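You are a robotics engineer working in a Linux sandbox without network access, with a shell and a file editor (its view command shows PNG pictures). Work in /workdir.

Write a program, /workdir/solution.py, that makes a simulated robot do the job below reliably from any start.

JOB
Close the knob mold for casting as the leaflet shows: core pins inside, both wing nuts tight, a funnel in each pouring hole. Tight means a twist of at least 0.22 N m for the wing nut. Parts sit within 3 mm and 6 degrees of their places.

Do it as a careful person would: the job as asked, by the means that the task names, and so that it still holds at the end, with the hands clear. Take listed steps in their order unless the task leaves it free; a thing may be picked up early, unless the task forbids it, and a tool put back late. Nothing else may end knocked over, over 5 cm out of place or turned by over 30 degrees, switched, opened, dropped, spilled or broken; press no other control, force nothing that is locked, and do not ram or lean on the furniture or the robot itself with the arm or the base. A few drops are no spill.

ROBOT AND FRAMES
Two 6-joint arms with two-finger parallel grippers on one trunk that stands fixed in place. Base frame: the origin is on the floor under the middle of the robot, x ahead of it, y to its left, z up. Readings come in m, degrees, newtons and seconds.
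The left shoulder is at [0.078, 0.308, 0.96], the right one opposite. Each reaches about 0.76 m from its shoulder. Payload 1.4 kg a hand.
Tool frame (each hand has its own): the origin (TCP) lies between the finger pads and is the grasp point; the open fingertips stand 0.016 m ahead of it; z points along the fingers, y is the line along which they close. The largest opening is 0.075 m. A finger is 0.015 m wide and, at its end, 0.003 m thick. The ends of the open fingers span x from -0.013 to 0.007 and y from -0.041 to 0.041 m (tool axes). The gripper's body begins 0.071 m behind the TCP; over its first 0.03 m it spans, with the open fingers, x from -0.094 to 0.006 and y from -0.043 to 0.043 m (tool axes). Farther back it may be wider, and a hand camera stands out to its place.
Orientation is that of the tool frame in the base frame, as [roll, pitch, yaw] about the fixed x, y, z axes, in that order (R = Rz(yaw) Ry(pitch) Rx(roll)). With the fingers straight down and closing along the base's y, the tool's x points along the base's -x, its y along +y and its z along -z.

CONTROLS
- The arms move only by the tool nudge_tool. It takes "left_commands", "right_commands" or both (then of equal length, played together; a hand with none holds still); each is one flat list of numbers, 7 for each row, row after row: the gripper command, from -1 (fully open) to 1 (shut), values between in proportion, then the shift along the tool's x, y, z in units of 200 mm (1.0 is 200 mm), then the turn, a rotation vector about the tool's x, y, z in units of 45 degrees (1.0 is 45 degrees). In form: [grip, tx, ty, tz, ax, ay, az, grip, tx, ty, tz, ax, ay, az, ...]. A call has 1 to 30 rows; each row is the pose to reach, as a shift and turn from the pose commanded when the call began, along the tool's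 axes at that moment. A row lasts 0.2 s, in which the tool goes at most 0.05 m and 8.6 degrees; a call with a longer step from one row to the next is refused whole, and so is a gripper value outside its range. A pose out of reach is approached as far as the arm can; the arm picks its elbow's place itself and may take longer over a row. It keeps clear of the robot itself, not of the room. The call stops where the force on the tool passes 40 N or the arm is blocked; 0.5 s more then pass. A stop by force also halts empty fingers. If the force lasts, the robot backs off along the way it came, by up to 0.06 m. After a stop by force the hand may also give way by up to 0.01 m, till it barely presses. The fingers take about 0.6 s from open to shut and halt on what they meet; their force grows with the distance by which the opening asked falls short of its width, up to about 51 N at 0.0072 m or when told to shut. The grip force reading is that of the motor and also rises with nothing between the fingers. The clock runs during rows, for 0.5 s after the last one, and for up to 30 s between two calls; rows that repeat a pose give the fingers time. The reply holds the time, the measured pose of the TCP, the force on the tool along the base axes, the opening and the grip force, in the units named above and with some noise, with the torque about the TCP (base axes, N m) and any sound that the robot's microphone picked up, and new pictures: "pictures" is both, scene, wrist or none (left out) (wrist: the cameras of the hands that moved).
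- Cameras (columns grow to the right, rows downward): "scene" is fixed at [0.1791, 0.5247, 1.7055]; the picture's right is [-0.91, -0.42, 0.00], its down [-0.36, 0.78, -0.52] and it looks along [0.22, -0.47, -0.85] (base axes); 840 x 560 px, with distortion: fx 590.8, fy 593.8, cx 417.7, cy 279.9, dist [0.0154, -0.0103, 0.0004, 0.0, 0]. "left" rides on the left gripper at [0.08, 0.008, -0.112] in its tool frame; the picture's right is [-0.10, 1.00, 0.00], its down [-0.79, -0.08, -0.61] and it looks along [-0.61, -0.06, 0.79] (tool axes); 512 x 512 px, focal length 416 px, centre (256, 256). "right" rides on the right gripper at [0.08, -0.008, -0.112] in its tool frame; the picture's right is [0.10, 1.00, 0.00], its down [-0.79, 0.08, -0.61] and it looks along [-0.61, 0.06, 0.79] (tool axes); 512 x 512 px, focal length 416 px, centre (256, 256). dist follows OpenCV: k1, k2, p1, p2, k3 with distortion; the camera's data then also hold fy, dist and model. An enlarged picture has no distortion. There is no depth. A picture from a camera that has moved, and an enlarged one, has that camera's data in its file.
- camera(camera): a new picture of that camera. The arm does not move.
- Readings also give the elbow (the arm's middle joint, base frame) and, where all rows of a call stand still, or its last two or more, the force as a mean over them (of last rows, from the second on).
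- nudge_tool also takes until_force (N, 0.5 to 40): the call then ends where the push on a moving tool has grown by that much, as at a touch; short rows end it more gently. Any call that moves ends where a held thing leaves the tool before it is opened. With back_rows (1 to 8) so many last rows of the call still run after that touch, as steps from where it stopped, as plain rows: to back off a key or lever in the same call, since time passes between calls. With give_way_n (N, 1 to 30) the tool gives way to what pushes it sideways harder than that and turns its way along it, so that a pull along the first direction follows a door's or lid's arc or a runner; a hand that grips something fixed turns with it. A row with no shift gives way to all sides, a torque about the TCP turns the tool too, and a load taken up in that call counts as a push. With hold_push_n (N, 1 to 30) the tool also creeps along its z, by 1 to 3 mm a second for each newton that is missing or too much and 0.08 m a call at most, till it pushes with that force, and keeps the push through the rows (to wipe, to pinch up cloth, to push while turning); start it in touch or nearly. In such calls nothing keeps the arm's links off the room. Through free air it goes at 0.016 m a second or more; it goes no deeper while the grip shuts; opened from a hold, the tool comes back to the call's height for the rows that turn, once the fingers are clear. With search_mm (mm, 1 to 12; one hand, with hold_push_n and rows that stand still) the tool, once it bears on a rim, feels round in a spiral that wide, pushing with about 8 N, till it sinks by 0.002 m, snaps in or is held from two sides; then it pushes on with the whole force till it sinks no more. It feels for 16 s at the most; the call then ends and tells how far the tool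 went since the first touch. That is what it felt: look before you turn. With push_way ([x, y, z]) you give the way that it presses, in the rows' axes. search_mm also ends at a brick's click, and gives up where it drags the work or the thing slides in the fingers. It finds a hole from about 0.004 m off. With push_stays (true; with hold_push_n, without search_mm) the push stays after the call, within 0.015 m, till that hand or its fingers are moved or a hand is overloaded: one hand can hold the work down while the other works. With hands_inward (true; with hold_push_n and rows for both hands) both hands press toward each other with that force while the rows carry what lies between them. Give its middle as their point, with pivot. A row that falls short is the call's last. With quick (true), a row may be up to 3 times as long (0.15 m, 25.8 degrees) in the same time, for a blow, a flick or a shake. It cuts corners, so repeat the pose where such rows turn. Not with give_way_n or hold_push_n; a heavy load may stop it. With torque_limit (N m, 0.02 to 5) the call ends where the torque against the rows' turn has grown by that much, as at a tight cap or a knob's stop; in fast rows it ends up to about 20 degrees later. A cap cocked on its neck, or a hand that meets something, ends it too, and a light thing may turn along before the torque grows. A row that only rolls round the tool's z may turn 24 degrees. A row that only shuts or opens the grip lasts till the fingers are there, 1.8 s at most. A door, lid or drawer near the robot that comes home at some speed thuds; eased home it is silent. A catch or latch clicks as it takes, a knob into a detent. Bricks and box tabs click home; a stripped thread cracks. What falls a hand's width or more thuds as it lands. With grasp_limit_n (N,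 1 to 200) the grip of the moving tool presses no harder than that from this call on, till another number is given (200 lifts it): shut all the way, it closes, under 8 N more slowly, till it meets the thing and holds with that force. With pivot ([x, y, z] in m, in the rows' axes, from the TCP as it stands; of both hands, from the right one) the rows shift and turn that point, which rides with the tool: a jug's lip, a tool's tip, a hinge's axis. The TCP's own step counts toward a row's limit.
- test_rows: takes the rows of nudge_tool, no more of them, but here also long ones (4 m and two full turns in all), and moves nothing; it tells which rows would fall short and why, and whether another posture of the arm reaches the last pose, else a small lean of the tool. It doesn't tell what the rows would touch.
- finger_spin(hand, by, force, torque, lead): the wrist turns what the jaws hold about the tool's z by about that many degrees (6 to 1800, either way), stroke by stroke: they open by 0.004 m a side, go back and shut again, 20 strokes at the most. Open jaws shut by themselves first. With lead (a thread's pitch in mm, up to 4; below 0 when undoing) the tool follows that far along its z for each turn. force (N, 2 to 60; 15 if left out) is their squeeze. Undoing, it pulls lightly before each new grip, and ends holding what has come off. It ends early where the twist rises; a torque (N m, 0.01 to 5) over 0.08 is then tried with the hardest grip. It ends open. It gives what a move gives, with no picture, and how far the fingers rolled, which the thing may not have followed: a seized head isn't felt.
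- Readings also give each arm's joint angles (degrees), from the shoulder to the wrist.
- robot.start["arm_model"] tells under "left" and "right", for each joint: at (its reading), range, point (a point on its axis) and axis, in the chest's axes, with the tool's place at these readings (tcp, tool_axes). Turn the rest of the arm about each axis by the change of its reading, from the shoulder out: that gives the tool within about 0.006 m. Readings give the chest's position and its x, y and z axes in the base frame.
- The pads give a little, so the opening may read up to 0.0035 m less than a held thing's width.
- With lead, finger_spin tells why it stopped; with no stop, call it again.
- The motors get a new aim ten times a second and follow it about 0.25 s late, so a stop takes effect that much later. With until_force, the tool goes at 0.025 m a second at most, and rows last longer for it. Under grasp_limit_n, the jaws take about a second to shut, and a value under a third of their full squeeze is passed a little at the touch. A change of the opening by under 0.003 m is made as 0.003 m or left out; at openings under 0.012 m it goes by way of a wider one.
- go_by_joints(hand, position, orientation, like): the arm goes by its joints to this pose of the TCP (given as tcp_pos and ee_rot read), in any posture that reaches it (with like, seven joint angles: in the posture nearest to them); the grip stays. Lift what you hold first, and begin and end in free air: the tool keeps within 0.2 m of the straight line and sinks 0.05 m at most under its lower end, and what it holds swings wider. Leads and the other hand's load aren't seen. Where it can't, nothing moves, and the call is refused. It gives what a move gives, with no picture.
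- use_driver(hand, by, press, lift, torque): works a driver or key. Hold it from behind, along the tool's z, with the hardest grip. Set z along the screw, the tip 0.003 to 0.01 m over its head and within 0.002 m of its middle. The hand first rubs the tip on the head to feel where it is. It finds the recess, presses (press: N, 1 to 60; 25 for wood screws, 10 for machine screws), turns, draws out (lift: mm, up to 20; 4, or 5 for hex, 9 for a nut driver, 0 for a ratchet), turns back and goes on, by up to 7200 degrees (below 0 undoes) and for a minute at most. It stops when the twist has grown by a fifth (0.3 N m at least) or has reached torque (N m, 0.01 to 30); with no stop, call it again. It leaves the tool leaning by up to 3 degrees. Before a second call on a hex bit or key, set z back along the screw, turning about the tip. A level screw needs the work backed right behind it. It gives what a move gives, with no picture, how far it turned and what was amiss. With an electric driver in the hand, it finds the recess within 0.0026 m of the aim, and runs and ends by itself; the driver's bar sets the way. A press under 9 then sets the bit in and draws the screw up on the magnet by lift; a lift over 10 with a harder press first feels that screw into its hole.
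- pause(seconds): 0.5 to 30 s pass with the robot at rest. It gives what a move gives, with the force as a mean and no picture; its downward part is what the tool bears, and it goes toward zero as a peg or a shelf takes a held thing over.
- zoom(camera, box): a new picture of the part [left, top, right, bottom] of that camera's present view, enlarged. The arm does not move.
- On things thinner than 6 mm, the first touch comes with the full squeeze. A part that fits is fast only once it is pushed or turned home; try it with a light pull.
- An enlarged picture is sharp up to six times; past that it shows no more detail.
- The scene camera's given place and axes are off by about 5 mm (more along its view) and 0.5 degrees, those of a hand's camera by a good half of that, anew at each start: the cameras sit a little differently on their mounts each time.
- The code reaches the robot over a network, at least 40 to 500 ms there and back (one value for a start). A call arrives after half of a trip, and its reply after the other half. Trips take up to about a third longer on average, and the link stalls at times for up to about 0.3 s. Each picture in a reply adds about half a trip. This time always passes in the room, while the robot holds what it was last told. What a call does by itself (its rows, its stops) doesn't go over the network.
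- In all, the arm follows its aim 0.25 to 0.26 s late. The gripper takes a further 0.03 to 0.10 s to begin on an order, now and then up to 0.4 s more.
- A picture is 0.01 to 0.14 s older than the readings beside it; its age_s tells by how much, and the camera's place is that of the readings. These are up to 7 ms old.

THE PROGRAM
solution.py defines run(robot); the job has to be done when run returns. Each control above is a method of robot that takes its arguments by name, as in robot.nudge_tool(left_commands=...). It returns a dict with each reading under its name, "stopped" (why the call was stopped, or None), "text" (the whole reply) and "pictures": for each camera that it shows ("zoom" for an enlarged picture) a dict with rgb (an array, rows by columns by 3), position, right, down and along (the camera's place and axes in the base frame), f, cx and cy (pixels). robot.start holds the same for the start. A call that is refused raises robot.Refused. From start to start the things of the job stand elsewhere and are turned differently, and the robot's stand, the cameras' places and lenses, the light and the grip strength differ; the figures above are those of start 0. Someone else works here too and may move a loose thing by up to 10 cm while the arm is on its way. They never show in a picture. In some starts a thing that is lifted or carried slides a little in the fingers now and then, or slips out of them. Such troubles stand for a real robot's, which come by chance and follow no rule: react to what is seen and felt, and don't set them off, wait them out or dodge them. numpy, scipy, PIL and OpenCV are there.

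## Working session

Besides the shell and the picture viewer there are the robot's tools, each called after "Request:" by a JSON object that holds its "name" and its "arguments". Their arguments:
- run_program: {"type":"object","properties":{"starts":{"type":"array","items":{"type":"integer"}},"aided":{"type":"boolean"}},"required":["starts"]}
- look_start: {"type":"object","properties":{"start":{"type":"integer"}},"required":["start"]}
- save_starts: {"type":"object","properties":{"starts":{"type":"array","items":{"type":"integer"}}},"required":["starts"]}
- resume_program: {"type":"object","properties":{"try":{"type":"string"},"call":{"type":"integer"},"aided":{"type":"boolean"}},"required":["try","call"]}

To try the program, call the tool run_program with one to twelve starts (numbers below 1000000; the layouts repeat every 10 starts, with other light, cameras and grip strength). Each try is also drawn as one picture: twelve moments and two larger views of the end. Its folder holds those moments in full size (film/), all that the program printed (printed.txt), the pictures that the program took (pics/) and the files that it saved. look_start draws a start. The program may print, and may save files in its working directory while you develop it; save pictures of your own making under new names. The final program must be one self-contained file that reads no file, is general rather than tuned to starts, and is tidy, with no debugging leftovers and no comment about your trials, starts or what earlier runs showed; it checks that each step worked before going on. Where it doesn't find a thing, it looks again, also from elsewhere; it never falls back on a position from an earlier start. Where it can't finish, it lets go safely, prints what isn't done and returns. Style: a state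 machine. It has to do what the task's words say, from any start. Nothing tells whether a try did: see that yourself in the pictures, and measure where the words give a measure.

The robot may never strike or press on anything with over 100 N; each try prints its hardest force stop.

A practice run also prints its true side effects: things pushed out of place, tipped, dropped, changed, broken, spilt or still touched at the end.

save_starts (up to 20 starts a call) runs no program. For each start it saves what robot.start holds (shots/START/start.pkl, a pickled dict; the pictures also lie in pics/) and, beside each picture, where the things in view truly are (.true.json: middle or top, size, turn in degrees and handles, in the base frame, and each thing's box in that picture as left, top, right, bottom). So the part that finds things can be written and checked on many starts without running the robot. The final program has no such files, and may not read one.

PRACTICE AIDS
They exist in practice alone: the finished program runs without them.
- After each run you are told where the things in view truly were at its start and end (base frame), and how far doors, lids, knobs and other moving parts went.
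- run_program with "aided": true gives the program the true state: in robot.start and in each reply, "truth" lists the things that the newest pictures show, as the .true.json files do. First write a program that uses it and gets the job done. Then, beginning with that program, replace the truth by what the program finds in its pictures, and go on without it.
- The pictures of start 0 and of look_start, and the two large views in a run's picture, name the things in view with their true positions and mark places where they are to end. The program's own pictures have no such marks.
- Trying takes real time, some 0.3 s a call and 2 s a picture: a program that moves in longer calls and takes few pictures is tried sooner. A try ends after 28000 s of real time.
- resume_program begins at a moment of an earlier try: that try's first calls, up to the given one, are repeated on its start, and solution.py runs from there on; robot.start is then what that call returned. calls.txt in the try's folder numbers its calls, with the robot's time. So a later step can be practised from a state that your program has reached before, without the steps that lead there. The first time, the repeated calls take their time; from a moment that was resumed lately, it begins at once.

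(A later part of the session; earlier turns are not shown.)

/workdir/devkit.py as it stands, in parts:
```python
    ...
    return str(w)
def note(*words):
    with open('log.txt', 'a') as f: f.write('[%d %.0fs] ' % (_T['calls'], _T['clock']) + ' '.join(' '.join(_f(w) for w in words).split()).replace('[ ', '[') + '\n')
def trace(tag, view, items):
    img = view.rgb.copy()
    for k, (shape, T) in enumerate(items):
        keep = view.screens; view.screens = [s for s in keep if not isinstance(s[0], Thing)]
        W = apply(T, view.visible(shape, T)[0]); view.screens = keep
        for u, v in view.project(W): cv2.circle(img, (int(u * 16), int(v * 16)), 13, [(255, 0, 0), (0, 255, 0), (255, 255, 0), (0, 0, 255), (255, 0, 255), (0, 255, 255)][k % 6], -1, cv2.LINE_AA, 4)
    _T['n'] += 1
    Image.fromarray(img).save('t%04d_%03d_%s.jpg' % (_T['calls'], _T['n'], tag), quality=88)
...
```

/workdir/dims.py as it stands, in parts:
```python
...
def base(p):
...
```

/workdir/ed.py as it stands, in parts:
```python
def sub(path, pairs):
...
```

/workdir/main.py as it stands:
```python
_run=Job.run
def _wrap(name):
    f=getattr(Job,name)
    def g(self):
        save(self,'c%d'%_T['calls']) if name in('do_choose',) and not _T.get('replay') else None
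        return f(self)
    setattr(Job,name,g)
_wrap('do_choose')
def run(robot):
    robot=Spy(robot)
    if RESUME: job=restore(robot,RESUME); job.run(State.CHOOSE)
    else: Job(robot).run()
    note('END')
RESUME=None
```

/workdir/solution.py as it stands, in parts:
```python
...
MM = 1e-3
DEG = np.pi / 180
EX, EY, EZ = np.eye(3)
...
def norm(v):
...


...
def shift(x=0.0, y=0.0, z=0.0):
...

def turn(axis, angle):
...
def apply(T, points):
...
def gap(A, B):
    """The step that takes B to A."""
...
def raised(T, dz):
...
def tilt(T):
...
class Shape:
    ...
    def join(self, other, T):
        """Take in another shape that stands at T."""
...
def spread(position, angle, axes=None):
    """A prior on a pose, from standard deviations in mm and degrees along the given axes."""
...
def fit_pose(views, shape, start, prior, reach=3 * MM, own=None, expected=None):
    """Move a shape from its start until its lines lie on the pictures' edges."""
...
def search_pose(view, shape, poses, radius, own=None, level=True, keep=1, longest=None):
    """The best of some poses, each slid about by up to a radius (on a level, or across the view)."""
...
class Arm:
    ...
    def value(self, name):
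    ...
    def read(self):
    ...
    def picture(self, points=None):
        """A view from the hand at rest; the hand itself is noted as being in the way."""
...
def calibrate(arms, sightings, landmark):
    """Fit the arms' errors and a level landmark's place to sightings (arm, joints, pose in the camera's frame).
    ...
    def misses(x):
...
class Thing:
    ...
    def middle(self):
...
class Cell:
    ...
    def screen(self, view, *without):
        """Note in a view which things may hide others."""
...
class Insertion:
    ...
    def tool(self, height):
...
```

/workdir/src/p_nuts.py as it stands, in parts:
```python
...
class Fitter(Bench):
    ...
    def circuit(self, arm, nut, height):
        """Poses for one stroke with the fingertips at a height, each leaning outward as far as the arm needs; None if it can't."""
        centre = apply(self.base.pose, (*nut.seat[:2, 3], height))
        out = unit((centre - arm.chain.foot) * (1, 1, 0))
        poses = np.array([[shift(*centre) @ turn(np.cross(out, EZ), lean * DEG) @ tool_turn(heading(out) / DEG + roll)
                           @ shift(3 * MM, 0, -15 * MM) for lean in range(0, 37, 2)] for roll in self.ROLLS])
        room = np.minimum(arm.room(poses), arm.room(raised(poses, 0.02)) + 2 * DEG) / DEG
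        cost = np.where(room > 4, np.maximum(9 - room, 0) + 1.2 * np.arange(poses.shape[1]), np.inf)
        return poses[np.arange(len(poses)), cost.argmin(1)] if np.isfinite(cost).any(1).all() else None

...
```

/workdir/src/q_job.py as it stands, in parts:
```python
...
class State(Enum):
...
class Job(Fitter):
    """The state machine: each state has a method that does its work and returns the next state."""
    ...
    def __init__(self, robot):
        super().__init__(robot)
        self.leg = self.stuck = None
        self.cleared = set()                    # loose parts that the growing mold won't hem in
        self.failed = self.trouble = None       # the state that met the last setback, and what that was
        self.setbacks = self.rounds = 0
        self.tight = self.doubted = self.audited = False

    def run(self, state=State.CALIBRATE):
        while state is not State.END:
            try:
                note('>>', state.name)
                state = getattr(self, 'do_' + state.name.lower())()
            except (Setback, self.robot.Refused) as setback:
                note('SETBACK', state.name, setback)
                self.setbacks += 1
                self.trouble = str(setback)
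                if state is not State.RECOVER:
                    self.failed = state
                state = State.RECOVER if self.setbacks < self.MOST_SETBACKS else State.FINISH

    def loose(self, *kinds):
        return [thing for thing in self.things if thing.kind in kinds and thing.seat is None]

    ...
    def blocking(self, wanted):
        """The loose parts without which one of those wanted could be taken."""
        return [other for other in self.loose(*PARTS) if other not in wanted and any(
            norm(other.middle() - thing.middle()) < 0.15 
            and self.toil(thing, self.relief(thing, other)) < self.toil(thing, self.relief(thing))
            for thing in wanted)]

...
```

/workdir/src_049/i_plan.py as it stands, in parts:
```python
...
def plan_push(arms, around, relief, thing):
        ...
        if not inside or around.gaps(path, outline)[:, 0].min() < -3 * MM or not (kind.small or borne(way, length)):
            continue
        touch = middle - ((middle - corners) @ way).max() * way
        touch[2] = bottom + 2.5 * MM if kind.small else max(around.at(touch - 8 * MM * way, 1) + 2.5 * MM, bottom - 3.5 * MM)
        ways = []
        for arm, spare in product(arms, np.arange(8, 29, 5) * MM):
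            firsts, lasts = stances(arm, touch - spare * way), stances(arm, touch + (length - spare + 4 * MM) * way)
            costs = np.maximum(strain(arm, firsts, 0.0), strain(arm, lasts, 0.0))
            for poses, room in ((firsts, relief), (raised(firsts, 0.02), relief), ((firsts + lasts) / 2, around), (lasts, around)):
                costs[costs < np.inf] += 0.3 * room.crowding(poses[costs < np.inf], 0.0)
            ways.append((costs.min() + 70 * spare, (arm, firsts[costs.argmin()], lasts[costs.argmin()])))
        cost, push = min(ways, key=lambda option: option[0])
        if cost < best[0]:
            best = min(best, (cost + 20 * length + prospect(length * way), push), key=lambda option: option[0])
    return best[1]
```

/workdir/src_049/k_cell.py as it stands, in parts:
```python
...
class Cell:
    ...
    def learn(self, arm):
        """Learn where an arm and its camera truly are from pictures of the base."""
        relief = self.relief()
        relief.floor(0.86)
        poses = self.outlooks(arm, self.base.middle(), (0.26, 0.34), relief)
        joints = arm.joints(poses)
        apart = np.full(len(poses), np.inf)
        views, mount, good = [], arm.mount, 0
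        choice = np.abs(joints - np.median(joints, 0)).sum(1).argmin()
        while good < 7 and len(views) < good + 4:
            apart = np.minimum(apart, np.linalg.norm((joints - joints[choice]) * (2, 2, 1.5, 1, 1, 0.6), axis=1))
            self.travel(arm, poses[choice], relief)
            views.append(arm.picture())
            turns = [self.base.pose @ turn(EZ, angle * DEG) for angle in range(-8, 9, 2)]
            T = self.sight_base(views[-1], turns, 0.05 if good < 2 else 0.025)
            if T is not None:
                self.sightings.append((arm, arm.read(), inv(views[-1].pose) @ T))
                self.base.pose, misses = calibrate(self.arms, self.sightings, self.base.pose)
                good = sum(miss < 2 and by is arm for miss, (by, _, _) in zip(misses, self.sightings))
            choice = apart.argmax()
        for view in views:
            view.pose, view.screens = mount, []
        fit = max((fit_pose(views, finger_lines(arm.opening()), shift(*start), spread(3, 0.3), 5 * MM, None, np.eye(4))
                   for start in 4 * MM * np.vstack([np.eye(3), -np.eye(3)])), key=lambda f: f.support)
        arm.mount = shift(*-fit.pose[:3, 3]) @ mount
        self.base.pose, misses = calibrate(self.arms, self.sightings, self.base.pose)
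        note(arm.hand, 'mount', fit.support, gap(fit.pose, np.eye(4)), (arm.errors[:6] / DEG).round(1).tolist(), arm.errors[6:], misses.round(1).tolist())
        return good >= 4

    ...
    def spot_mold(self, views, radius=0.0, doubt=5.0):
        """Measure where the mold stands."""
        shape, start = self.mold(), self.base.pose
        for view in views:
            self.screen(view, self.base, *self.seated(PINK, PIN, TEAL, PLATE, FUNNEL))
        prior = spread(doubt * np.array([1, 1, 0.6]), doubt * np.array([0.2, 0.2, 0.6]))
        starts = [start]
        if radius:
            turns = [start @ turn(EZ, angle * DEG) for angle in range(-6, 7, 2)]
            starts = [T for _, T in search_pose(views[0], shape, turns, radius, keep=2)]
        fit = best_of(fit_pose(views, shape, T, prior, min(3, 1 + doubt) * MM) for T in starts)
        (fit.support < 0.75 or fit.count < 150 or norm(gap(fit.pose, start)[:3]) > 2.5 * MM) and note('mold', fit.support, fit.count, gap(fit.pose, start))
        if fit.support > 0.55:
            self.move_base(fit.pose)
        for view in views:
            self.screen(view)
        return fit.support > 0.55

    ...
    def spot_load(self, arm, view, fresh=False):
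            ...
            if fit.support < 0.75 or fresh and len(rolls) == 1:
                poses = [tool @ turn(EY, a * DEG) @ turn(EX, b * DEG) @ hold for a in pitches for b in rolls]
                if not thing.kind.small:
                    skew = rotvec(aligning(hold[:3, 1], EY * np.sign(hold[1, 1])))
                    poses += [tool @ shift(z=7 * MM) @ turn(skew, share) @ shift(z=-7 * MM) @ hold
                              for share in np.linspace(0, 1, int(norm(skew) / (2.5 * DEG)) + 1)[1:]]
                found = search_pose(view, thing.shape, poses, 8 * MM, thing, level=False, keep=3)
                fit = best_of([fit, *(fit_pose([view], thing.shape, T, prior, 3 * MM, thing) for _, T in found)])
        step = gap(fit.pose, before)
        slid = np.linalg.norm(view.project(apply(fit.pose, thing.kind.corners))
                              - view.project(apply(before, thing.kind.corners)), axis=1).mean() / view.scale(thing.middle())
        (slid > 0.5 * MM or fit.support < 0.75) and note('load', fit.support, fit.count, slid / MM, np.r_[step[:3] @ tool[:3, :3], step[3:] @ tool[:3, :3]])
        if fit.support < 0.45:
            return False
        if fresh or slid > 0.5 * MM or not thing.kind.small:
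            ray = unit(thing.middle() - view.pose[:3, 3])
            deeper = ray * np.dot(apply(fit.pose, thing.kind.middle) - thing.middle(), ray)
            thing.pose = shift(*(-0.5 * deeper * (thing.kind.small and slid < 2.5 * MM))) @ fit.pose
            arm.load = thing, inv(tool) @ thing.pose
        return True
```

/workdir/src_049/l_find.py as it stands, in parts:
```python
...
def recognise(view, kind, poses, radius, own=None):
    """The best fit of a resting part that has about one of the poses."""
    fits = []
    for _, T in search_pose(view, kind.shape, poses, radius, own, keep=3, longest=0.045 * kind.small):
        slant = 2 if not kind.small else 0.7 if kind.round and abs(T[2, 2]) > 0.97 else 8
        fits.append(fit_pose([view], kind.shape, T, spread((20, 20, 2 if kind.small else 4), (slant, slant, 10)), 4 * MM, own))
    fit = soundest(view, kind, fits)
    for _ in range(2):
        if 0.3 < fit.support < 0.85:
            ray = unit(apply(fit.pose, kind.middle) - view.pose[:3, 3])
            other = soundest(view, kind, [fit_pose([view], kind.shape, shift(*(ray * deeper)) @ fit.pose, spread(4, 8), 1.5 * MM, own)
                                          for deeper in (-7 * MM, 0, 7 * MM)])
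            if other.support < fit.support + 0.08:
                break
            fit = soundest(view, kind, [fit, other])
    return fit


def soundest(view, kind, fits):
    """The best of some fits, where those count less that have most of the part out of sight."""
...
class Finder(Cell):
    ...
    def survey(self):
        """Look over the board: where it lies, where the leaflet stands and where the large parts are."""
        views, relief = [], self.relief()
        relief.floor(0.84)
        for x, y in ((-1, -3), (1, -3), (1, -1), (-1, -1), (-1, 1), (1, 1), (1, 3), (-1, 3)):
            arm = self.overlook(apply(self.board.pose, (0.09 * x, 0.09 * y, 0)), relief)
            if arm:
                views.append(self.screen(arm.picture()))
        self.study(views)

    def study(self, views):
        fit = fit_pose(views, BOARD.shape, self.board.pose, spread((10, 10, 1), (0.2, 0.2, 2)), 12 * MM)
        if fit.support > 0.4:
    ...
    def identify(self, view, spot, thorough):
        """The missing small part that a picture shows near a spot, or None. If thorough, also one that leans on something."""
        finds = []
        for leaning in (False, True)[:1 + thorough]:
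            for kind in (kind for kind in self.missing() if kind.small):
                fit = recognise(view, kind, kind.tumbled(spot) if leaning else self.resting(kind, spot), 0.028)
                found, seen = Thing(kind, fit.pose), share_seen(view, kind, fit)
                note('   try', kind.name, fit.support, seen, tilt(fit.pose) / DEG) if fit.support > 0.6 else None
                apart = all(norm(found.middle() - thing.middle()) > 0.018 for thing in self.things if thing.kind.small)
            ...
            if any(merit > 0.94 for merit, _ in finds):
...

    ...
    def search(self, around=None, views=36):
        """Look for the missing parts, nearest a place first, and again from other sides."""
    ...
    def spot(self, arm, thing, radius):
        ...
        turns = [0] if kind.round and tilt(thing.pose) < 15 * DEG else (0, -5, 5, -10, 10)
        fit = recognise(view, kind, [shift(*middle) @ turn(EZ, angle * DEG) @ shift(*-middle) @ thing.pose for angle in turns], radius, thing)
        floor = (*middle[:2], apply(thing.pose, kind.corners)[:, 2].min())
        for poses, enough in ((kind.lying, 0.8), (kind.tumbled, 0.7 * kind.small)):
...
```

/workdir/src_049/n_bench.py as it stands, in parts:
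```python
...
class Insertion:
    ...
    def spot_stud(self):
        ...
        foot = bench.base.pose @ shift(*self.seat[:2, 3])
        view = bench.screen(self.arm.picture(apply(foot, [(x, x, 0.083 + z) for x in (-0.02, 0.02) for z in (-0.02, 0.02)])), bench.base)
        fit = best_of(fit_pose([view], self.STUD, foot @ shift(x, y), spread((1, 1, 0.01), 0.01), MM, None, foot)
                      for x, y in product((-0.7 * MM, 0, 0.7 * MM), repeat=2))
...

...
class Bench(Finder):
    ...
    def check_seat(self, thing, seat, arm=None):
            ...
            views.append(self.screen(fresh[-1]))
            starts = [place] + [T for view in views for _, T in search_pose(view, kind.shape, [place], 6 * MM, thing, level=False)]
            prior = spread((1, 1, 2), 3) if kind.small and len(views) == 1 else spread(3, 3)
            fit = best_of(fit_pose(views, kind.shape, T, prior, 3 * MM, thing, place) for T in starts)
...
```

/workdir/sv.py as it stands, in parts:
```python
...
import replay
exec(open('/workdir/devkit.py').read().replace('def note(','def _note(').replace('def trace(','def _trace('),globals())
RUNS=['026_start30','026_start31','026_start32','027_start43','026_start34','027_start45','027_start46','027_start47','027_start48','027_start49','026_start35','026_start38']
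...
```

```bash
cd /workdir && cat src/b_shape.py src/c_parts.py src/d_view.py; python3 -m pyflakes --version; python3 --version
```

```text
# ---------------------------------------------------------------- shapes

class Hull:
    """A convex solid, as its corners and its bounding planes."""

    def __init__(self, corners):
        hull = ConvexHull(corners)
        self.corners = np.asarray(corners, float)[hull.vertices]
        self.planes = np.unique(np.round(hull.equations, 7), axis=0)
        self.centre = self.corners.mean(0)
        self.radius = float(np.linalg.norm(self.corners - self.centre, axis=1).max())

    def distance(self, points):
        """A lower bound of each point's distance from the solid; below zero inside it."""
        return (points @ self.planes[:, :3].T + self.planes[:, 3]).max(-1)

    def hides(self, eye, points, grow):
        """Whether the solid, grown by a margin, lies between the eye and each point."""
        start = self.planes[:, :3] @ eye + self.planes[:, 3] - grow
        slope = (points - eye) @ self.planes[:, :3].T
        slope = np.where(np.abs(slope) < 1e-12, 1e-12, slope)
        t = -start / slope
        enter = np.where(slope < 0, t, 0).max(1)
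        leave = np.where(slope > 0, t, 1).min(1)
        return enter < np.minimum(leave, 1)


class Shape:
    """What a camera can see of a thing (edges, outlines of round bodies) and the solids it is made of.

    All building methods take millimetres."""

    def __init__(self, spacing=2.0):
        self.spacing = spacing
        self.edges = np.zeros((0, 13))    # point, tangent, normals of the two faces, weight
        self.cones = []
        self.hulls = []

    def _add(self, points, tangents, first, second, weight):
        columns = np.broadcast_arrays(points * MM, unit(tangents), unit(first), unit(second))
        self.edges = np.vstack([self.edges, np.c_[np.hstack(columns), np.full(len(points), weight)]])

    def line(self, a, b, first, second, weight=1.0):
        a, b = np.array(a, float), np.array(b, float)
        count = max(2, int(norm(b - a) / self.spacing))
        along = (np.arange(count)[:, None] + 0.5) / count
        self._add(a + along * (b - a), b - a, first, second, weight)
        return self

    def ring(self, x, y, z, radius, first=(0, 1), second=(0, 1), weight=1.0):
        """A level circle; the normals of its two faces are given as (outward, upward)."""
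        count = max(20, int(2 * np.pi * radius / min(self.spacing, 1.5)))
        a = np.arange(count) * 2 * np.pi / count
        out = np.c_[np.cos(a), np.sin(a), 0 * a]
        self._add((x, y, z) + radius * out, np.cross(EZ, out), first[0] * out + first[1] * EZ,
                  second[0] * out + second[1] * EZ, weight)
        return self

    def solid(self, corners):
        self.hulls.append(Hull(np.asarray(corners, float) * MM))
        return self

    def prism(self, outline, low, high, foot=0.5, weight=1.0):
        """An upright prism over a convex, counter-clockwise outline."""
        outline = np.array(outline, float)
        sides = np.roll(outline, -1, 0) - outline
        normals = np.c_[sides[:, 1], -sides[:, 0], np.zeros(len(sides))]
        for i, (a, side) in enumerate(zip(outline, sides)):
            self.line((*a, high), (*(a + side), high), normals[i], EZ, weight)
            self.line((*a, low), (*a, high), normals[i], normals[i - 1], weight * 0.5)
            if foot:
                self.line((*a, low), (*(a + side), low), normals[i], -EZ, weight * foot)
        return self.solid([(*a, z) for a in outline for z in (low, high)])

    def box(self, length, width, low, high, x=0.0, y=0.0, foot=0.5, weight=1.0):
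        signs = np.array([(-1, -1), (1, -1), (1, 1), (-1, 1)])
        return self.prism((x, y) + signs * (length / 2, width / 2), low, high, foot, weight)

    def lathe(self, profile, x=0.0, y=0.0, rings=None, weight=1.0):
        """A round body from its (radius, height) profile, bottom to top; rings weighs each circle."""
        profile = np.array(profile, float)
        steps = np.diff(profile, axis=0)
        normals = np.vstack([(0, -1), np.c_[steps[:, 1], -steps[:, 0]], (0, 1)])
        a = np.arange(16) * np.pi / 8
        for i, (r, z) in enumerate(profile):
            if rings is None or rings[i]:
                self.ring(x, y, z, r, normals[i], normals[i + 1], weight * (1 if rings is None else rings[i]))
        for (r0, z0), (r1, z1) in zip(profile, profile[1:]):
            if z1 - z0 > 0.1:
                self.solid([(x + r * np.cos(t), y + r * np.sin(t), z) for t in a for r, z in ((r0, z0), (r1, z1))])
            if z1 - z0 > 2:
                count = max(2, int((z1 - z0) / min(self.spacing, 1.5)))
                self.cones.append((np.eye(4), np.array([x, y, r0, z0, r1, z1]) * MM, count, weight))
        return self

    def join(self, other, T):
        """Take in another shape that stands at T."""
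        e = other.edges
        turned = [e[:, i:i + 3] @ T[:3, :3].T for i in (3, 6, 9)]
        self.edges = np.vstack([self.edges, np.c_[apply(T, e[:, :3]), np.hstack(turned), e[:, 12]]])
        self.cones += [(T @ F, *rest) for F, *rest in other.cones]
        self.hulls += [Hull(apply(T, hull.corners)) for hull in other.hulls]
        return self

    def squeezed(self, factor):
        """A copy that is narrower along y."""
        other = Shape()
        other.edges = self.edges * np.r_[1, factor, np.ones(11)]
        other.cones = [(F, size * (1, factor, 1, 1, 1, 1), *rest) for F, size, *rest in self.cones]
        other.hulls = [Hull(hull.corners * (1, factor, 1)) for hull in self.hulls]
        return other

    def corners(self):
        return np.vstack([hull.corners for hull in self.hulls])

    def hides(self, eye, points, grow):
        hidden = np.zeros(len(points), bool)
        rays = unit(points - eye)
        for hull in self.hulls:
            off = np.linalg.norm(np.cross(rays, hull.centre - eye), axis=1)
            near = (off < hull.radius + 2 * abs(grow)) & ~hidden
            if near.any():
                hidden[near] = hull.hides(eye, points[near], grow)
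        return hidden

    def contour(self, eye):
        """Points, tangents and weights of all the lines seen from a place in the shape's frame."""
        e = self.edges
        to_eye = unit(eye - e[:, :3])
        first, second = (e[:, 6:9] * to_eye).sum(1), (e[:, 9:12] * to_eye).sum(1)
        seen = np.maximum(first, second) > 0.08
        points, tangents, weights = [e[seen, :3]], [e[seen, 3:6]], [e[seen, 12]]
        for F, (x, y, r0, z0, r1, z1), count, weight in self.cones:
            local = apply(inv(F), eye) - (x, y, 0)
            reach = r0 + (r1 - r0) * (local[2] - z0) / (z1 - z0)
            if abs(reach) >= norm(local[:2]):
                continue
            along = (np.arange(count)[:, None] + 0.5) / count
            for sign in (1, -1):
                angle = heading(local) + sign * np.arccos(reach / norm(local[:2]))
                out = np.array([np.cos(angle), np.sin(angle), 0])
                a, b = apply(F, [(x, y, z0) + r0 * out, (x, y, z1) + r1 * out])
                points.append(a + along * (b - a))
                tangents.append(np.tile(unit(b - a), (count, 1)))
                weights.append(np.full(count, weight))
        points, tangents, weights = np.vstack(points), np.vstack(tangents), np.concatenate(weights)
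        seen = ~self.hides(eye, points + 0.3 * MM * unit(eye - points), -0.15 * MM)
        return points[seen], tangents[seen], weights[seen]


# ---------------------------------------------------------------- the parts (millimetres; origin under the middle)

TABLE_Z, MAT_Z, STAND_X, STAND_Z = 0.740, 0.751, 0.16, 0.84
BASE_TOP, POCKET_FLOOR, STUD_TOP, STUD_X = 19.2, 15.0, 88.2, 82.0
PINK_TOP, TEAL_TOP, PLATE_TOP, CAVITY_X = 23.6, 27.9, 10.0, 24.0


def stud_shape():
    return Shape(0.7).lathe([(3.8, STUD_TOP - 11), (3.8, STUD_TOP - 1), (2.95, STUD_TOP)], rings=(0, 0.5, 1))


def base_shape():
    shape = Shape(3).box(210, 89.8, 3.5, BASE_TOP, foot=0.15)
    rim = [(-56, -29), (56, -29), (56, 29), (-56, 29)]
    for a, b in zip(rim, rim[1:] + rim[:1]):
        shape.line((*a, BASE_TOP), (*b, BASE_TOP), EZ, EZ)
    for x in (-STUD_X, STUD_X):
        shape.lathe([(3.8, BASE_TOP + 6.5), (3.8, STUD_TOP - 1), (2.95, STUD_TOP)], x, rings=(0, 0, 1))
        shape.solid([(x + 7.5 * np.cos(a), 7.5 * np.sin(a), z) for a in np.arange(8) * np.pi / 4
                     for z in (BASE_TOP, BASE_TOP + 6.5)])
    return shape


def pink_shape():
    shape = Shape(2).box(109.9, 55.8, 0, PINK_TOP)
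    for x in (-1, 1):
        shape.ring(x * CAVITY_X, 0, PINK_TOP, 12.1)
        for y in (-1, 1):
            shape.lathe([(4.6, PINK_TOP), (2.5, PINK_TOP + 5.3)], 46 * x, 19 * y, weight=0.5)
    return shape


def teal_shape():
    shape = Shape(2).box(109.9, 55.8, 0, TEAL_TOP)
    return shape.ring(-CAVITY_X, 0, TEAL_TOP, 5.75).ring(CAVITY_X, 0, TEAL_TOP, 5.75)


def plate_shape():
    shape = Shape(3).box(200, 50, 0, PLATE_TOP)
    for x in (-1, 1):
        shape.ring(x * CAVITY_X, 0, PLATE_TOP, 5.8).ring(x * STUD_X, 0, PLATE_TOP, 4.9)
    return shape


def pin_shape():
    profile = [(3.2, 0), (4, 0.8), (4, 10.4), (6, 10.4), (6, 28.4), (4.55, 30)]
    return Shape(0.8).lathe(profile, rings=(0.7, 0, 0, 1, 0.6, 0.6))


def funnel_shape():
    profile = [(4.2, 0), (4.95, 0.8), (4.95, 17), (7.85, 17), (17, 33), (17, 45)]
    return Shape(1.2).lathe(profile, rings=(0.7, 0, 0, 0.7, 0.1, 1)).ring(0, 0, 45, 15.3)


def nut_shape():
    shape = Shape(1).lathe([(8.5, 0), (8.5, 10.75)]).ring(0, 0, 10.75, 4.3).ring(0, 0, 0, 4.3, (0, -1), (0, -1))
    outline = [(6.55, 10.7), (8.15, 2.4), (12.2, 3.6), (21.3, 12.6), (22.3, 19.7), (18.55, 23.3), (11.7, 21.5)]
    wing = Shape(1).prism(outline, -1.7, 1.7, foot=1)
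    for angle in (0, np.pi):
        shape.join(wing, turn(EZ, angle) @ turn(EX, np.pi / 2))
    return shape


def board_shape():
    """The work board with its two racks and the plate's rests; the origin is the middle of its mat."""
    shape = Shape(5).solid([(x, y, z) for x in (-160, 160) for y in (-330, 330) for z in (-11, 0)])
    mat = [(-159, -329), (159, -329), (159, 329), (-159, 329)]
    for a, b in zip(mat, mat[1:] + mat[:1]):
        shape.line((*a, 0), (*b, 0), EZ, EZ)
    shape.spacing = 3
    shape.box(110, 35, 0, 18.5, -65, -270).ring(-30, -270, 18.5, 5.8).ring(-100, -270, 18.5, 5.8)
    shape.box(100, 28, 0, 10.5, -80, 160).ring(-50, 160, 10.5, 4.8).ring(-110, 160, 10.5, 4.8)
    return shape.box(70, 10, 0, 10, 100, -135, foot=0).box(70, 10, 0, 10, 100, -245, foot=0)


def leaflet_shape():
    """The leaflet on its prop, with some room at its sides; the origin is the middle of its lower edge."""
    return Shape().solid([(x, y, z) for x, z in ((0, 0), (193, 0), (134, 265)) for y in (-235, 235)])


# ---------------------------------------------------------------- the gripper (millimetres, tool frame)

def finger_lines(opening):
    """The fingers' outlines as the hand's own camera sees them."""
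    shape = Shape(1.5)
    inner = np.array([(5.5, 0, 14.5), (-5.6, 0, 14), (-18.7, 0.3, 0.5), (-51.1, 2.4, -36.5)])
    outer = np.array([(5.5, 2.9, 14.5), (8.2, 6.2, -15.7), (9.1, 17.3, -43.5)])
    for side in (-1, 1):
        near, far = ((line + (0, opening / MM / 2, 0)) * (1, side, 1) for line in (inner, outer))
        for a, b in zip(near, near[1:]):
            shape.line(a, b, -side * EY, -side * EY)
        for a, b in zip(far, far[1:]):
            shape.line(a, b, EX, EX)
        shape.line(near[0], far[0], EX, EX, 3)
    return shape


FINGER_CUTS = [(16, -6, 6, 3), (0, -19, 7, 4.6), (-16, -33, 8.2, 6.3), (-44, -58, 9, 17.5), (-66, -94, 9, 25)]


def gripper_solids(opening):
    """The fingers, from their cuts (z, least x, most x, thickness), and the gripper's body."""
    shape = Shape()
    half = opening / MM / 2
    for side in (-1, 1):
        for cuts in zip(FINGER_CUTS, FINGER_CUTS[1:]):
            shape.solid([(x, side * (half + y), z) for z, *ends, thick in cuts for x in ends for y in (0, thick)])
    wide = max(48, half + 25)
    return shape.solid([(x, y, z) for x in (-94, 8) for y in (-wide, wide) for z in (-64, -100)])


@lru_cache(maxsize=64)
def gripper_points(opening):
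    """Points on the skin of the fingers, the gripper, its camera and the wrist."""
    half = opening / MM / 2
    points = []
    depths, least, most, thick = np.array(FINGER_CUTS[::-1], float).T
    for z in (15, 10, 4, -3, -10, -18, -26, -34, -42, -50, -58, -66):
        a, b, t = (np.interp(z, depths, column) for column in (least, most, thick))
        points += [(x, side * (half + y), z) for x in np.linspace(a, b, int((b - a) / 8) + 2)
                   for y in (0, t) for side in (-1, 1)]
    for xs, ys, zs in (((-94, 8), (-50, 50), (-66, -102)), ((-78, -10), (-34, 34), (-102, -215)),
                       ((8, 66), (-12, 12), (-106, -145)), ((66, 98), (-22, 22), (-98, -132))):
        grid = np.stack(np.meshgrid(*(np.linspace(a, b, int(abs(b - a) / 11) + 2) for a, b in (xs, ys, zs))), -1)
        skin = np.ones(grid.shape[:3], bool)
        skin[1:-1, 1:-1, 1:] = False
        points += list(grid[skin])
    return np.array(points) * MM


# ---------------------------------------------------------------- pictures and edge fitting

def camera_pose(picture):
    return frame(np.column_stack([picture[axis] for axis in ('right', 'down', 'along')]), picture['position'])


class View:
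    """One picture, the pose of its camera, and the things known to stand in the way."""

    def __init__(self, picture, pose):
        self.rgb = np.ascontiguousarray(picture['rgb'][..., :3])
        self.f = np.array([picture['f'], picture.get('fy', picture['f'])], float)
        self.centre = np.array([picture['cx'], picture['cy']], float) - 0.5
        if picture.get('dist') is not None:
            K = np.array([[self.f[0], 0, self.centre[0]], [0, self.f[1], self.centre[1]], [0, 0, 1]])
            self.rgb = cv2.undistort(self.rgb, K, np.array(picture['dist'], float))
        self.pose = pose
        self.size = np.array(self.rgb.shape[1::-1])
        self.screens = []
        self.smooth = cv2.GaussianBlur(self.rgb.astype(np.float32), (0, 0), 0.8)
        self._maps = {}

    def carry(self, T):
        """Move the camera, and all that is in its way, by T."""
        self.pose = T @ self.pose
        self.screens = [(name, shape, T @ pose, grow) for name, shape, pose, grow in self.screens]

    def local(self, points):
        return (np.asarray(points, float) - self.pose[:3, 3]) @ self.pose[:3, :3]

    def project(self, points):
        c = self.local(points)
        return c[..., :2] / np.maximum(c[..., 2:], 1e-3) * self.f + self.centre

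    def ray(self, pixels):
        flat = (np.asarray(pixels, float) - self.centre) / self.f
        return np.concatenate([flat, np.ones_like(flat[..., :1])], -1) @ self.pose[:3, :3].T

    def on_level(self, pixels, z):
        ray = self.ray(pixels)
        return self.pose[:3, 3] + ray * (z - self.pose[2, 3]) / np.minimum(ray[..., 2:], -1e-3)

    def scale(self, point):
        """Pixels to the metre at a point."""
        return self.f[0] / max(self.local(point)[2], 0.02)

    def shows(self, points, own=None, border=3):
        """Which points lie in the picture with no known thing (but their own) in front of them."""
        pixels = self.project(points)
        seen = ((pixels > border) & (pixels < self.size - 1 - border)).all(1) & (self.local(points)[:, 2] > 0.02)
        for name, shape, T, grow in self.screens:
            if name != own and seen.any():
                back = inv(T)
                seen[seen] = ~shape.hides(apply(back, self.pose[:3, 3]), apply(back, points[seen]), grow)
        return seen

    def visible(self, shape, T, own=None):
        points, tangents, weights = shape.contour(apply(inv(T), self.pose[:3, 3]))
        seen = self.shows(apply(T, points), own)
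        return points[seen], tangents[seen], weights[seen]

    def normals(self, points, tangents):
        """The pixels of points on lines, and the lines' normals in the picture."""
        pixels = self.project(points)
        along = unit(self.project(points + 0.1 * MM * tangents) - pixels)
        return pixels, np.stack([-along[..., 1], along[..., 0]], -1)

    def sample(self, pixels):
        pixels = pixels.astype(np.float32)
        return cv2.remap(self.smooth, pixels[..., 0], pixels[..., 1], cv2.INTER_LINEAR, borderMode=cv2.BORDER_REPLICATE)

    def steps(self, pixels, normals, reach):
        """How sharply the colour changes at each pixel's distance along the normals."""
        offsets = np.arange(-reach - 1, reach + 2, dtype=float)
        across = np.c_[normals[:, 1], -normals[:, 0]]
        line = pixels[:, None] + offsets[None, :, None] * normals[:, None]
        colour = sum(self.sample(line + side * across[:, None]) for side in (-1.5, 0, 1.5)) / 3
        change = (colour[:, 2:] - colour[:, :-2]) / 2
        level = colour[:, 1:-1].mean(-1)
        return np.linalg.norm(change, axis=-1) * np.sqrt(128 / (level + 20))

    def edges_near(self, pixels, normals, reach):
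        """For each pixel, the distance along its normal to the likeliest edge, and that edge's strength."""
        span = int(np.ceil(reach)) + 1
        strength = self.steps(pixels, normals, span)
        left, middle, right = strength[:, :-2], strength[:, 1:-1], strength[:, 2:]
        offsets = np.arange(-span + 1, span)
        merit = np.where((middle >= left) & (middle > right), middle / (middle + 2 * EDGE_STEP), 0)
        best = (merit * np.exp(-0.5 * (offsets / (0.8 * reach)) ** 2)).argmax(1)
        rows = np.arange(len(pixels))
        a, b, c = left[rows, best], middle[rows, best], right[rows, best]
        found = merit[rows, best] > 0
        fine = np.where(found, 0.5 * (a - c) / np.minimum(a - 2 * b + c, -1e-6), 0)
        return offsets[best] + fine, np.where(found, b, 0)

    def edge_maps(self, cell):
        """Edge strength (0 to 1) for eight directions, at one value per cell of pixels."""
        if cell not in self._maps:
            small = cv2.resize(self.smooth, None, fx=1 / cell, fy=1 / cell, interpolation=cv2.INTER_AREA)
            gain = np.sqrt(128 / (small.mean(-1) + 20)) / 8
            gx, gy = cv2.Sobel(small, -1, 1, 0), cv2.Sobel(small, -1, 0, 1)
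            across = np.float32([np.linalg.norm(gx * np.cos(a) + gy * np.sin(a), axis=-1) * gain
                                 for a in np.arange(8) * np.pi / 8])
            strength = np.maximum(across - np.roll(across, 4, 0), 0)
            self._maps[cell] = np.array([cv2.GaussianBlur(s / (s + 2 * EDGE_STEP), (0, 0), 0.6) for s in strength])
        return self._maps[cell]

    def short_edges(self, cell, longest):
        """The edge maps with all straight edges faded that are longer than so many pixels."""
        maps, half = self.edge_maps(cell), int(longest / cell / 2) + 1
        straight = np.zeros_like(maps)
        for way, aside in product(range(8), (-3, -1, 1, 3)):
            angle = (way + aside / 8) * np.pi / 8
            end = np.round(half * np.array([-np.sin(angle), np.cos(angle)])).astype(int)
            line = cv2.line(np.zeros((2 * half + 1,) * 2, np.uint8), (half - end).tolist(), (half + end).tolist(), 1)
            straight[way] = np.maximum(straight[way], cv2.morphologyEx(cv2.dilate(maps[way], None), cv2.MORPH_OPEN, line))
        return maps - 0.8 * np.minimum(maps, straight)


EDGE_STEP = 4.0     # a colour step per pixel that counts as a fair edge


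def edge_terms(view, shape, T, reach, own=None):
    """Misses (pixels) of the shape's lines at T, their slopes against a step of T, weights and strengths."""
    points, tangents, weights = view.visible(shape, T, own)
    if len(points) < 4:
        return np.zeros(0), np.zeros((0, 6)), np.zeros(0), np.zeros(0)
    world = apply(T, points)
    pixels, normals = view.normals(world, tangents @ T[:3, :3].T)
    miss, strength = view.edges_near(pixels, normals, reach)
    c = view.local(world)
    scaled = normals * view.f
    slope = np.c_[scaled / c[:, 2:], -(scaled * c[:, :2]).sum(1) / c[:, 2] ** 2] @ view.pose[:3, :3].T
    return miss, np.c_[slope, np.cross(world - T[:3, 3], slope)], weights, strength


def spread(position, angle, axes=None):
    """A prior on a pose, from standard deviations in mm and degrees along the given axes."""
    sigma = np.r_[np.broadcast_to(position, 3) * MM, np.broadcast_to(angle, 3) * DEG]
    B = np.kron(np.eye(2), np.eye(3) if axes is None else axes)
    return B @ np.diag(sigma ** -2.0) @ B.T


class Fit:
    """A pose fitted to edges, the share of its lines that were found, and how many points of them are in view."""

    def __init__(self, pose, support, count):
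        self.pose, self.support, self.count = pose, support, count


def best_of(fits):
    return max(fits, key=lambda fit: fit.support * fit.count / (fit.count + 10), default=Fit(np.eye(4), 0.0, 0))


def fit_pose(views, shape, start, prior, reach=3 * MM, own=None, expected=None):
    """Move a shape from its start until its lines lie on the pictures' edges."""
    T = start
    expected = start if expected is None else expected
    for stage in (1, 1, 0.7, 0.5, 0.35, 0.25, 0.15, 0, 0):
        rows = []
        for view in views:
            pixels = float(np.clip(stage * reach * view.scale(T[:3, 3]), 2.5, 60))
            miss, slope, weights, strength = edge_terms(view, shape, T, pixels, own)
            rows.append((miss, slope, weights, strength, np.full(len(miss), pixels)))
        miss, slope, weights, strength, pixels = (np.concatenate(column) for column in zip(*rows))
        if len(miss) < 8:
            return Fit(T, 0.0, len(miss))
        step = np.zeros(6)
        noise = np.maximum(0.3 * pixels, 1.0)
        for _ in range(3):
            left = (miss - slope @ step) / np.maximum(0.3 * pixels, 0.6)
            w = weights * strength ** 2 / (strength ** 2 + EDGE_STEP ** 2) / (1 + left ** 2) ** 2 / noise ** 2
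            information = slope.T @ (slope * w[:, None])
            step = np.linalg.solve(information + prior, slope.T @ (w * miss) + prior @ gap(expected, T))
        T = moved(T, step)
    found = (np.abs(miss - slope @ step) < 1.3) & (strength > 0.6 * EDGE_STEP)
    return Fit(T, float(weights[found].sum() / weights.sum()), len(miss))


def search_pose(view, shape, poses, radius, own=None, level=True, keep=1, longest=None):
    """The best of some poses, each slid about by up to a radius (on a level, or across the view)."""
    scale = view.scale(poses[0][:3, 3])
    cell = int(np.clip(round(radius * scale / 18), 2, 6))
    span = int(np.clip(radius * scale / cell, 1, 40))
    maps = view.short_edges(cell, longest * scale) if longest else view.edge_maps(cell)
    maps = np.pad(maps, ((0, 0), (span, span), (span, span)), constant_values=0.1)
    windows = np.lib.stride_tricks.sliding_window_view(maps, (2 * span + 1,) * 2, axis=(1, 2))
    dv, du = np.mgrid[-span:span + 1, -span:span + 1]
    favour = 1 - 0.1 * (du ** 2 + dv ** 2) / span ** 2
    results = []
    for T in poses:
        points, tangents, weights = shape.contour(apply(inv(T), view.pose[:3, 3]))
        every = len(points) // 250 + 1
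        world, tangents, weights = apply(T, points[::every]), tangents[::every], weights[::every]
        seen = view.shows(world, own)
        if seen.sum() < 12:
            continue
        full = 0.7 * weights[seen].sum() + 0.3 * weights.sum() + 5
        world, weights = world[seen], weights[seen]
        pixels, normals = view.normals(world, tangents[seen] @ T[:3, :3].T)
        u, v = np.minimum((pixels + 0.5) // cell, np.array(windows.shape[2:0:-1]) - 1).astype(int).T
        way = np.round(np.arctan2(normals[:, 1], normals[:, 0]) * 8 / np.pi).astype(int) % 8
        score = np.tensordot(weights, windows[way, v, u], 1) / full * favour
        best = np.unravel_index(score.argmax(), score.shape)
        middle = world.mean(0)
        pixel = view.project(middle) + cell * np.array([du[best], dv[best]])
        if level:
            there = view.on_level(pixel, middle[2])
        else:
            there = view.pose[:3, 3] + unit(view.ray(pixel)) * norm(middle - view.pose[:3, 3])
        results.append((float(score[best]), shift(*(there - middle)) @ T))
    return sorted(results, key=lambda result: -result[0])[:keep]
Python 3.13.15
python3.13: No module named pyflakes
```

```bash
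cd /workdir && cat > /tmp/e.py <<'EOF'
from ed import *
sub('src/k_cell.py', [
("""def note(*words):
    pass


def trace(tag, view, items):
    pass


""", ""),
("(fit.support < 0.75 or fit.count < 150 or norm(gap(fit.pose, start)[:3]) > 2.5 * MM) and note('mold', fit.support, fit.count, gap(fit.pose, start))",
 "note('mold', fit.support, fit.count, gap(fit.pose, start), when=fit.support < 0.75 or fit.count < 150 or norm(gap(fit.pose, start)[:3]) > 2.5 * MM)"),
("        step = gap(fit.pose, before)\n", ""),
("(slid > 0.5 * MM or fit.support < 0.75) and note('load', fit.support, fit.count, slid / MM, np.r_[step[:3] @ tool[:3, :3], step[3:] @ tool[:3, :3]])",
 "note('load', fit.support, fit.count, slid / MM, (gap(fit.pose, before).reshape(2, 3) @ tool[:3, :3]).ravel(), when=slid > 0.5 * MM or fit.support < 0.75)"),
("""        self.base.pose, misses = calibrate(self.arms, self.sightings, self.base.pose)
        note(arm.hand, 'mount', fit.support, gap(fit.pose, np.eye(4)), (arm.errors[:6] / DEG).round(1).tolist(), arm.errors[6:], misses.round(1).tolist())""",
"""        self.base.pose, _ = calibrate(self.arms, self.sightings, self.base.pose)
        note(arm.hand, 'mount', fit.support, gap(fit.pose, np.eye(4)), (arm.errors[:6] / DEG).round(1).tolist(), arm.errors[6:], _.round(1).tolist())"""),
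])
sub('src/l_find.py', [
("""        self.study(views)

    def study(self, views):
""", ""),
("note('   try', kind.name, fit.support, seen, tilt(fit.pose) / DEG) if fit.support > 0.6 else None", "note('   try', kind.name, fit.support, seen, tilt(fit.pose) / DEG, when=fit.support > 0.6)"),
])
sub('src/q_job.py', [
("norm(other.middle() - thing.middle()) < 0.15 \n", "norm(other.middle() - thing.middle()) < 0.15\n"),
("""        self.tight = self.doubted = self.audited = False

    def run(self, state=State.CALIBRATE):
        while state is not State.END:
            try:
                note('>>', state.name)
                state = getattr(self, 'do_' + state.name.lower())()
            except (Setback, self.robot.Refused) as setback:
                note('SETBACK', state.name, setback)
                self.setbacks += 1
                self.trouble = str(setback)
                if state is not State.RECOVER:
                    self.failed = state
                state = State.RECOVER if self.setbacks < self.MOST_SETBACKS else State.FINISH
""", """        self.tight = self.doubted = self.audited = False
        self.mishaps = Setback, robot.Refused, ValueError, LookupError      # the last two come of degenerate fits
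        self.state = State.CALIBRATE

    def run(self):
        while self.state is not State.END:
            try:
                note('>>', self.state.name)
                self.state = getattr(self, 'do_' + self.state.name.lower())()
            except self.mishaps as mishap:
                note('SETBACK', self.state.name, mishap, blame(mishap))
                self.setbacks += 1
                self.trouble = str(mishap)
                if self.state is not State.RECOVER:
                    self.failed = self.state
                self.state = State.RECOVER if self.setbacks < self.MOST_SETBACKS else State.FINISH
"""),
("""                except (Setback, self.robot.Refused) as setback:
                    self.trouble, arm.load = str(setback), None""", """                except self.mishaps as mishap:
                    self.trouble, arm.load = str(mishap), None"""),
])
sub('devkit.py', [("def note(*words):\n", "def blame(e):\n    import traceback\n    return '' if isinstance(e, Setback) else 'BUG ' + ' | '.join(traceback.format_exception(e)[-3:])\ndef note(*words, when=True):\n    if not when: return\n")])
sub('main.py', [("job.run(State.CHOOSE)", "job.state=State.CHOOSE; job.run()")])
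EOF
python3 /tmp/e.py; cat dev.py; cat > head.txt <<'EOF'
"""Close the knob mold as the leaflet shows: pink half, core pins, teal half, clamp plate, wing nuts, funnels.

All that the program knows of the table comes from the hand cameras, by fitting the parts' edges to their pictures.
The clamp base serves as a landmark from which the errors of the arms and cameras are learned. Each part is measured
where it lies, in the fingers and in its seat. The state machine is the class Job, at the end of this file.
"""

EOF
cat > final.py <<'EOF'
"""Builds the final solution.py from src/, without the development hooks."""
import ast, glob, sys, re
s = open('head.txt').read() + ''.join(open(f).read() for f in sorted(glob.glob('src/[a-y]_*.py'))) + '\n\ndef run(robot):\n    Job(robot).run()\n'
drop = set()
for n in ast.walk(ast.parse(s)):
    if isinstance(n, ast.Expr) and isinstance(n.value, ast.Call) and getattr(n.value.func, 'id', '') in ('note', 'trace', 'tally'):
        drop |= set(range(n.lineno, n.end_lineno + 1))
s = ''.join(l for i, l in enumerate(s.splitlines(True), 1) if i not in drop)
tree = ast.parse(s)
assert not re.search(r'\b(note|trace|tally|blame)\(', s)
loads = [n.id for n in ast.walk(tree) if isinstance(n, ast.Name) and isinstance(n.ctx, ast.Load)] + [n.attr for n in ast.walk(tree) if isinstance(n, ast.Attribute) and isinstance(n.ctx, ast.Load)]
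for n in ast.walk(tree):
    if isinstance(n, (ast.FunctionDef, ast.ClassDef)) and n.name not in loads and not n.name.startswith(('do_', '__')): print('unused def', n.name)
    if isinstance(n, ast.alias) and (n.asname or n.name) not in loads: print('unused import', n.name)
    if isinstance(n, ast.Attribute) and isinstance(n.ctx, ast.Store) and n.attr not in loads: print('unused attribute', n.attr)
    if isinstance(n, ast.Name) and isinstance(n.ctx, ast.Store) and n.id not in loads and n.id != '_': print('unused name', n.id, n.lineno)
    if isinstance(n, ast.FunctionDef):
        used = {m.id for m in ast.walk(n) if isinstance(m, ast.Name) and isinstance(m.ctx, ast.Load)}
        for m in ast.walk(n):
            if isinstance(m, ast.Name) and isinstance(m.ctx, ast.Store) and m.id not in used and m.id != '_': print('unused local', n.name, m.id)
            if isinstance(m, ast.arg) and m.arg not in used and m.arg != 'self': print('unused arg', n.name, m.arg)
for i, l in enumerate(s.splitlines(), 1):
    if len(l) > 130 or l != l.rstrip(): print('long', i, len(l), l[:60])
open(sys.argv[1] if len(sys.argv) > 1 else 'solution.py', 'w').write(s)
print(len(s.splitlines()), 'lines')
EOF
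python3 final.py /tmp/fin.py
```

```text
"""dev helpers: load src modules into one namespace"""
import glob, json, pickle, os, sys, time
from PIL import Image
from mont import mont
for f in sorted(glob.glob('/workdir/src/[a-y]_*.py')):
    exec(compile(open(f).read(), f, 'exec'), globals())
np.set_printoptions(precision=2, suppress=True, linewidth=160)
def loadpic(path):
    d=json.load(open(path.replace('.png','.json'))); d['rgb']=np.array(Image.open(path).convert('RGB')); return d
def draw(view, items, img=None, scale=1, r=1):
    img=view.rgb.copy() if img is None else img
    if scale!=1 and img.shape[0]==view.rgb.shape[0]: img=cv2.resize(img,None,fx=scale,fy=scale,interpolation=cv2.INTER_CUBIC)
    for k,(shape,T) in enumerate(items):
        P=view.visible(shape,T)[0]
        if not len(P): continue
        uv=(view.project(apply(T,P))+0.5)*scale-0.5
        for u,v in uv: cv2.circle(img,(int(u*16),int(v*16)),int(16*r),[(255,0,0),(0,255,0),(255,255,0),(0,0,255),(255,0,255),(0,255,255)][k%6],-1,cv2.LINE_AA,4)
    return img
def show(imgs,cols=2,scale=1.0,out='/workdir/v/a.png'):
    mont([Image.fromarray(i) for i in imgs],out,cols,scale)
def fmt(d): return np.r_[d[:3]/MM,d[3:]/DEG]
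long 1317 131             for poses, room in ((firsts, relief), (raised(fi
long 1630 134             other = soundest(view, kind, [fit_pose([view], k
long 1816 142         fit = recognise(view, kind, [shift(*middle) @ turn(E
long 1879 137         view = bench.screen(self.arm.picture(apply(foot, [(x
long 2152 131             starts = [place] + [T for view in views for _, T
long 2191 131         """Poses for one stroke with the fingertips at a hei
2545 lines
```

```bash
cd /workdir && cat > /tmp/e.py <<'EOF'
from ed import *
sub('dev.py', [("for f in sorted(", "def note(*a, **k): pass\ntrace = tally = blame = note\nfor f in sorted(")])
sub('src/i_plan.py', [("""            for poses, room in ((firsts, relief), (raised(firsts, 0.02), relief), ((firsts + lasts) / 2, around), (lasts, around)):
""", """            stages = (firsts, relief), (raised(firsts, 0.02), relief), ((firsts + lasts) / 2, around), (lasts, around)
            for poses, room in stages:
""")])
sub('src/l_find.py', [("""            other = soundest(view, kind, [fit_pose([view], kind.shape, shift(*(ray * deeper)) @ fit.pose, spread(4, 8), 1.5 * MM, own)
                                          for deeper in (-7 * MM, 0, 7 * MM)])
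""", """            starts = [shift(*(ray * deeper)) @ fit.pose for deeper in (-7 * MM, 0, 7 * MM)]
            other = soundest(view, kind, [fit_pose([view], kind.shape, T, spread(4, 8), 1.5 * MM, own) for T in starts])
"""),
("""        fit = recognise(view, kind, [shift(*middle) @ turn(EZ, angle * DEG) @ shift(*-middle) @ thing.pose for angle in turns], radius, thing)
""", """        starts = [shift(*middle) @ turn(EZ, angle * DEG) @ shift(*-middle) @ thing.pose for angle in turns]
        fit = recognise(view, kind, starts, radius, thing)
""")])
sub('src/n_bench.py', [("""        view = bench.screen(self.arm.picture(apply(foot, [(x, x, 0.083 + z) for x in (-0.02, 0.02) for z in (-0.02, 0.02)])), bench.base)
""", """        around = apply(foot, [(x, x, 0.083 + z) for x in (-0.02, 0.02) for z in (-0.02, 0.02)])
        view = bench.screen(self.arm.picture(around), bench.base)
"""),
("""            starts = [place] + [T for view in views for _, T in search_pose(view, kind.shape, [place], 6 * MM, thing, level=False)]
""", """            starts = [place] + [T for view in views
                                for _, T in search_pose(view, kind.shape, [place], 6 * MM, thing, level=False)]
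""")])
sub('src/p_nuts.py', [("""Poses for one stroke with the fingertips at a height, each leaning outward as far as the arm needs; None if it can't.""",
"""Poses for a stroke with the fingertips at a height, leaning outward as far as the arm needs; None if it can't.""")])
EOF
python3 /tmp/e.py; python3 final.py /tmp/fin.py; ./mk.sh main.py && rm -rf src_050 && cp -r src src_050 && echo built
df -h /workdir | tail -1
```

```text
2549 lines
built
/dev/vda        252G   13G   69G  16% /
```

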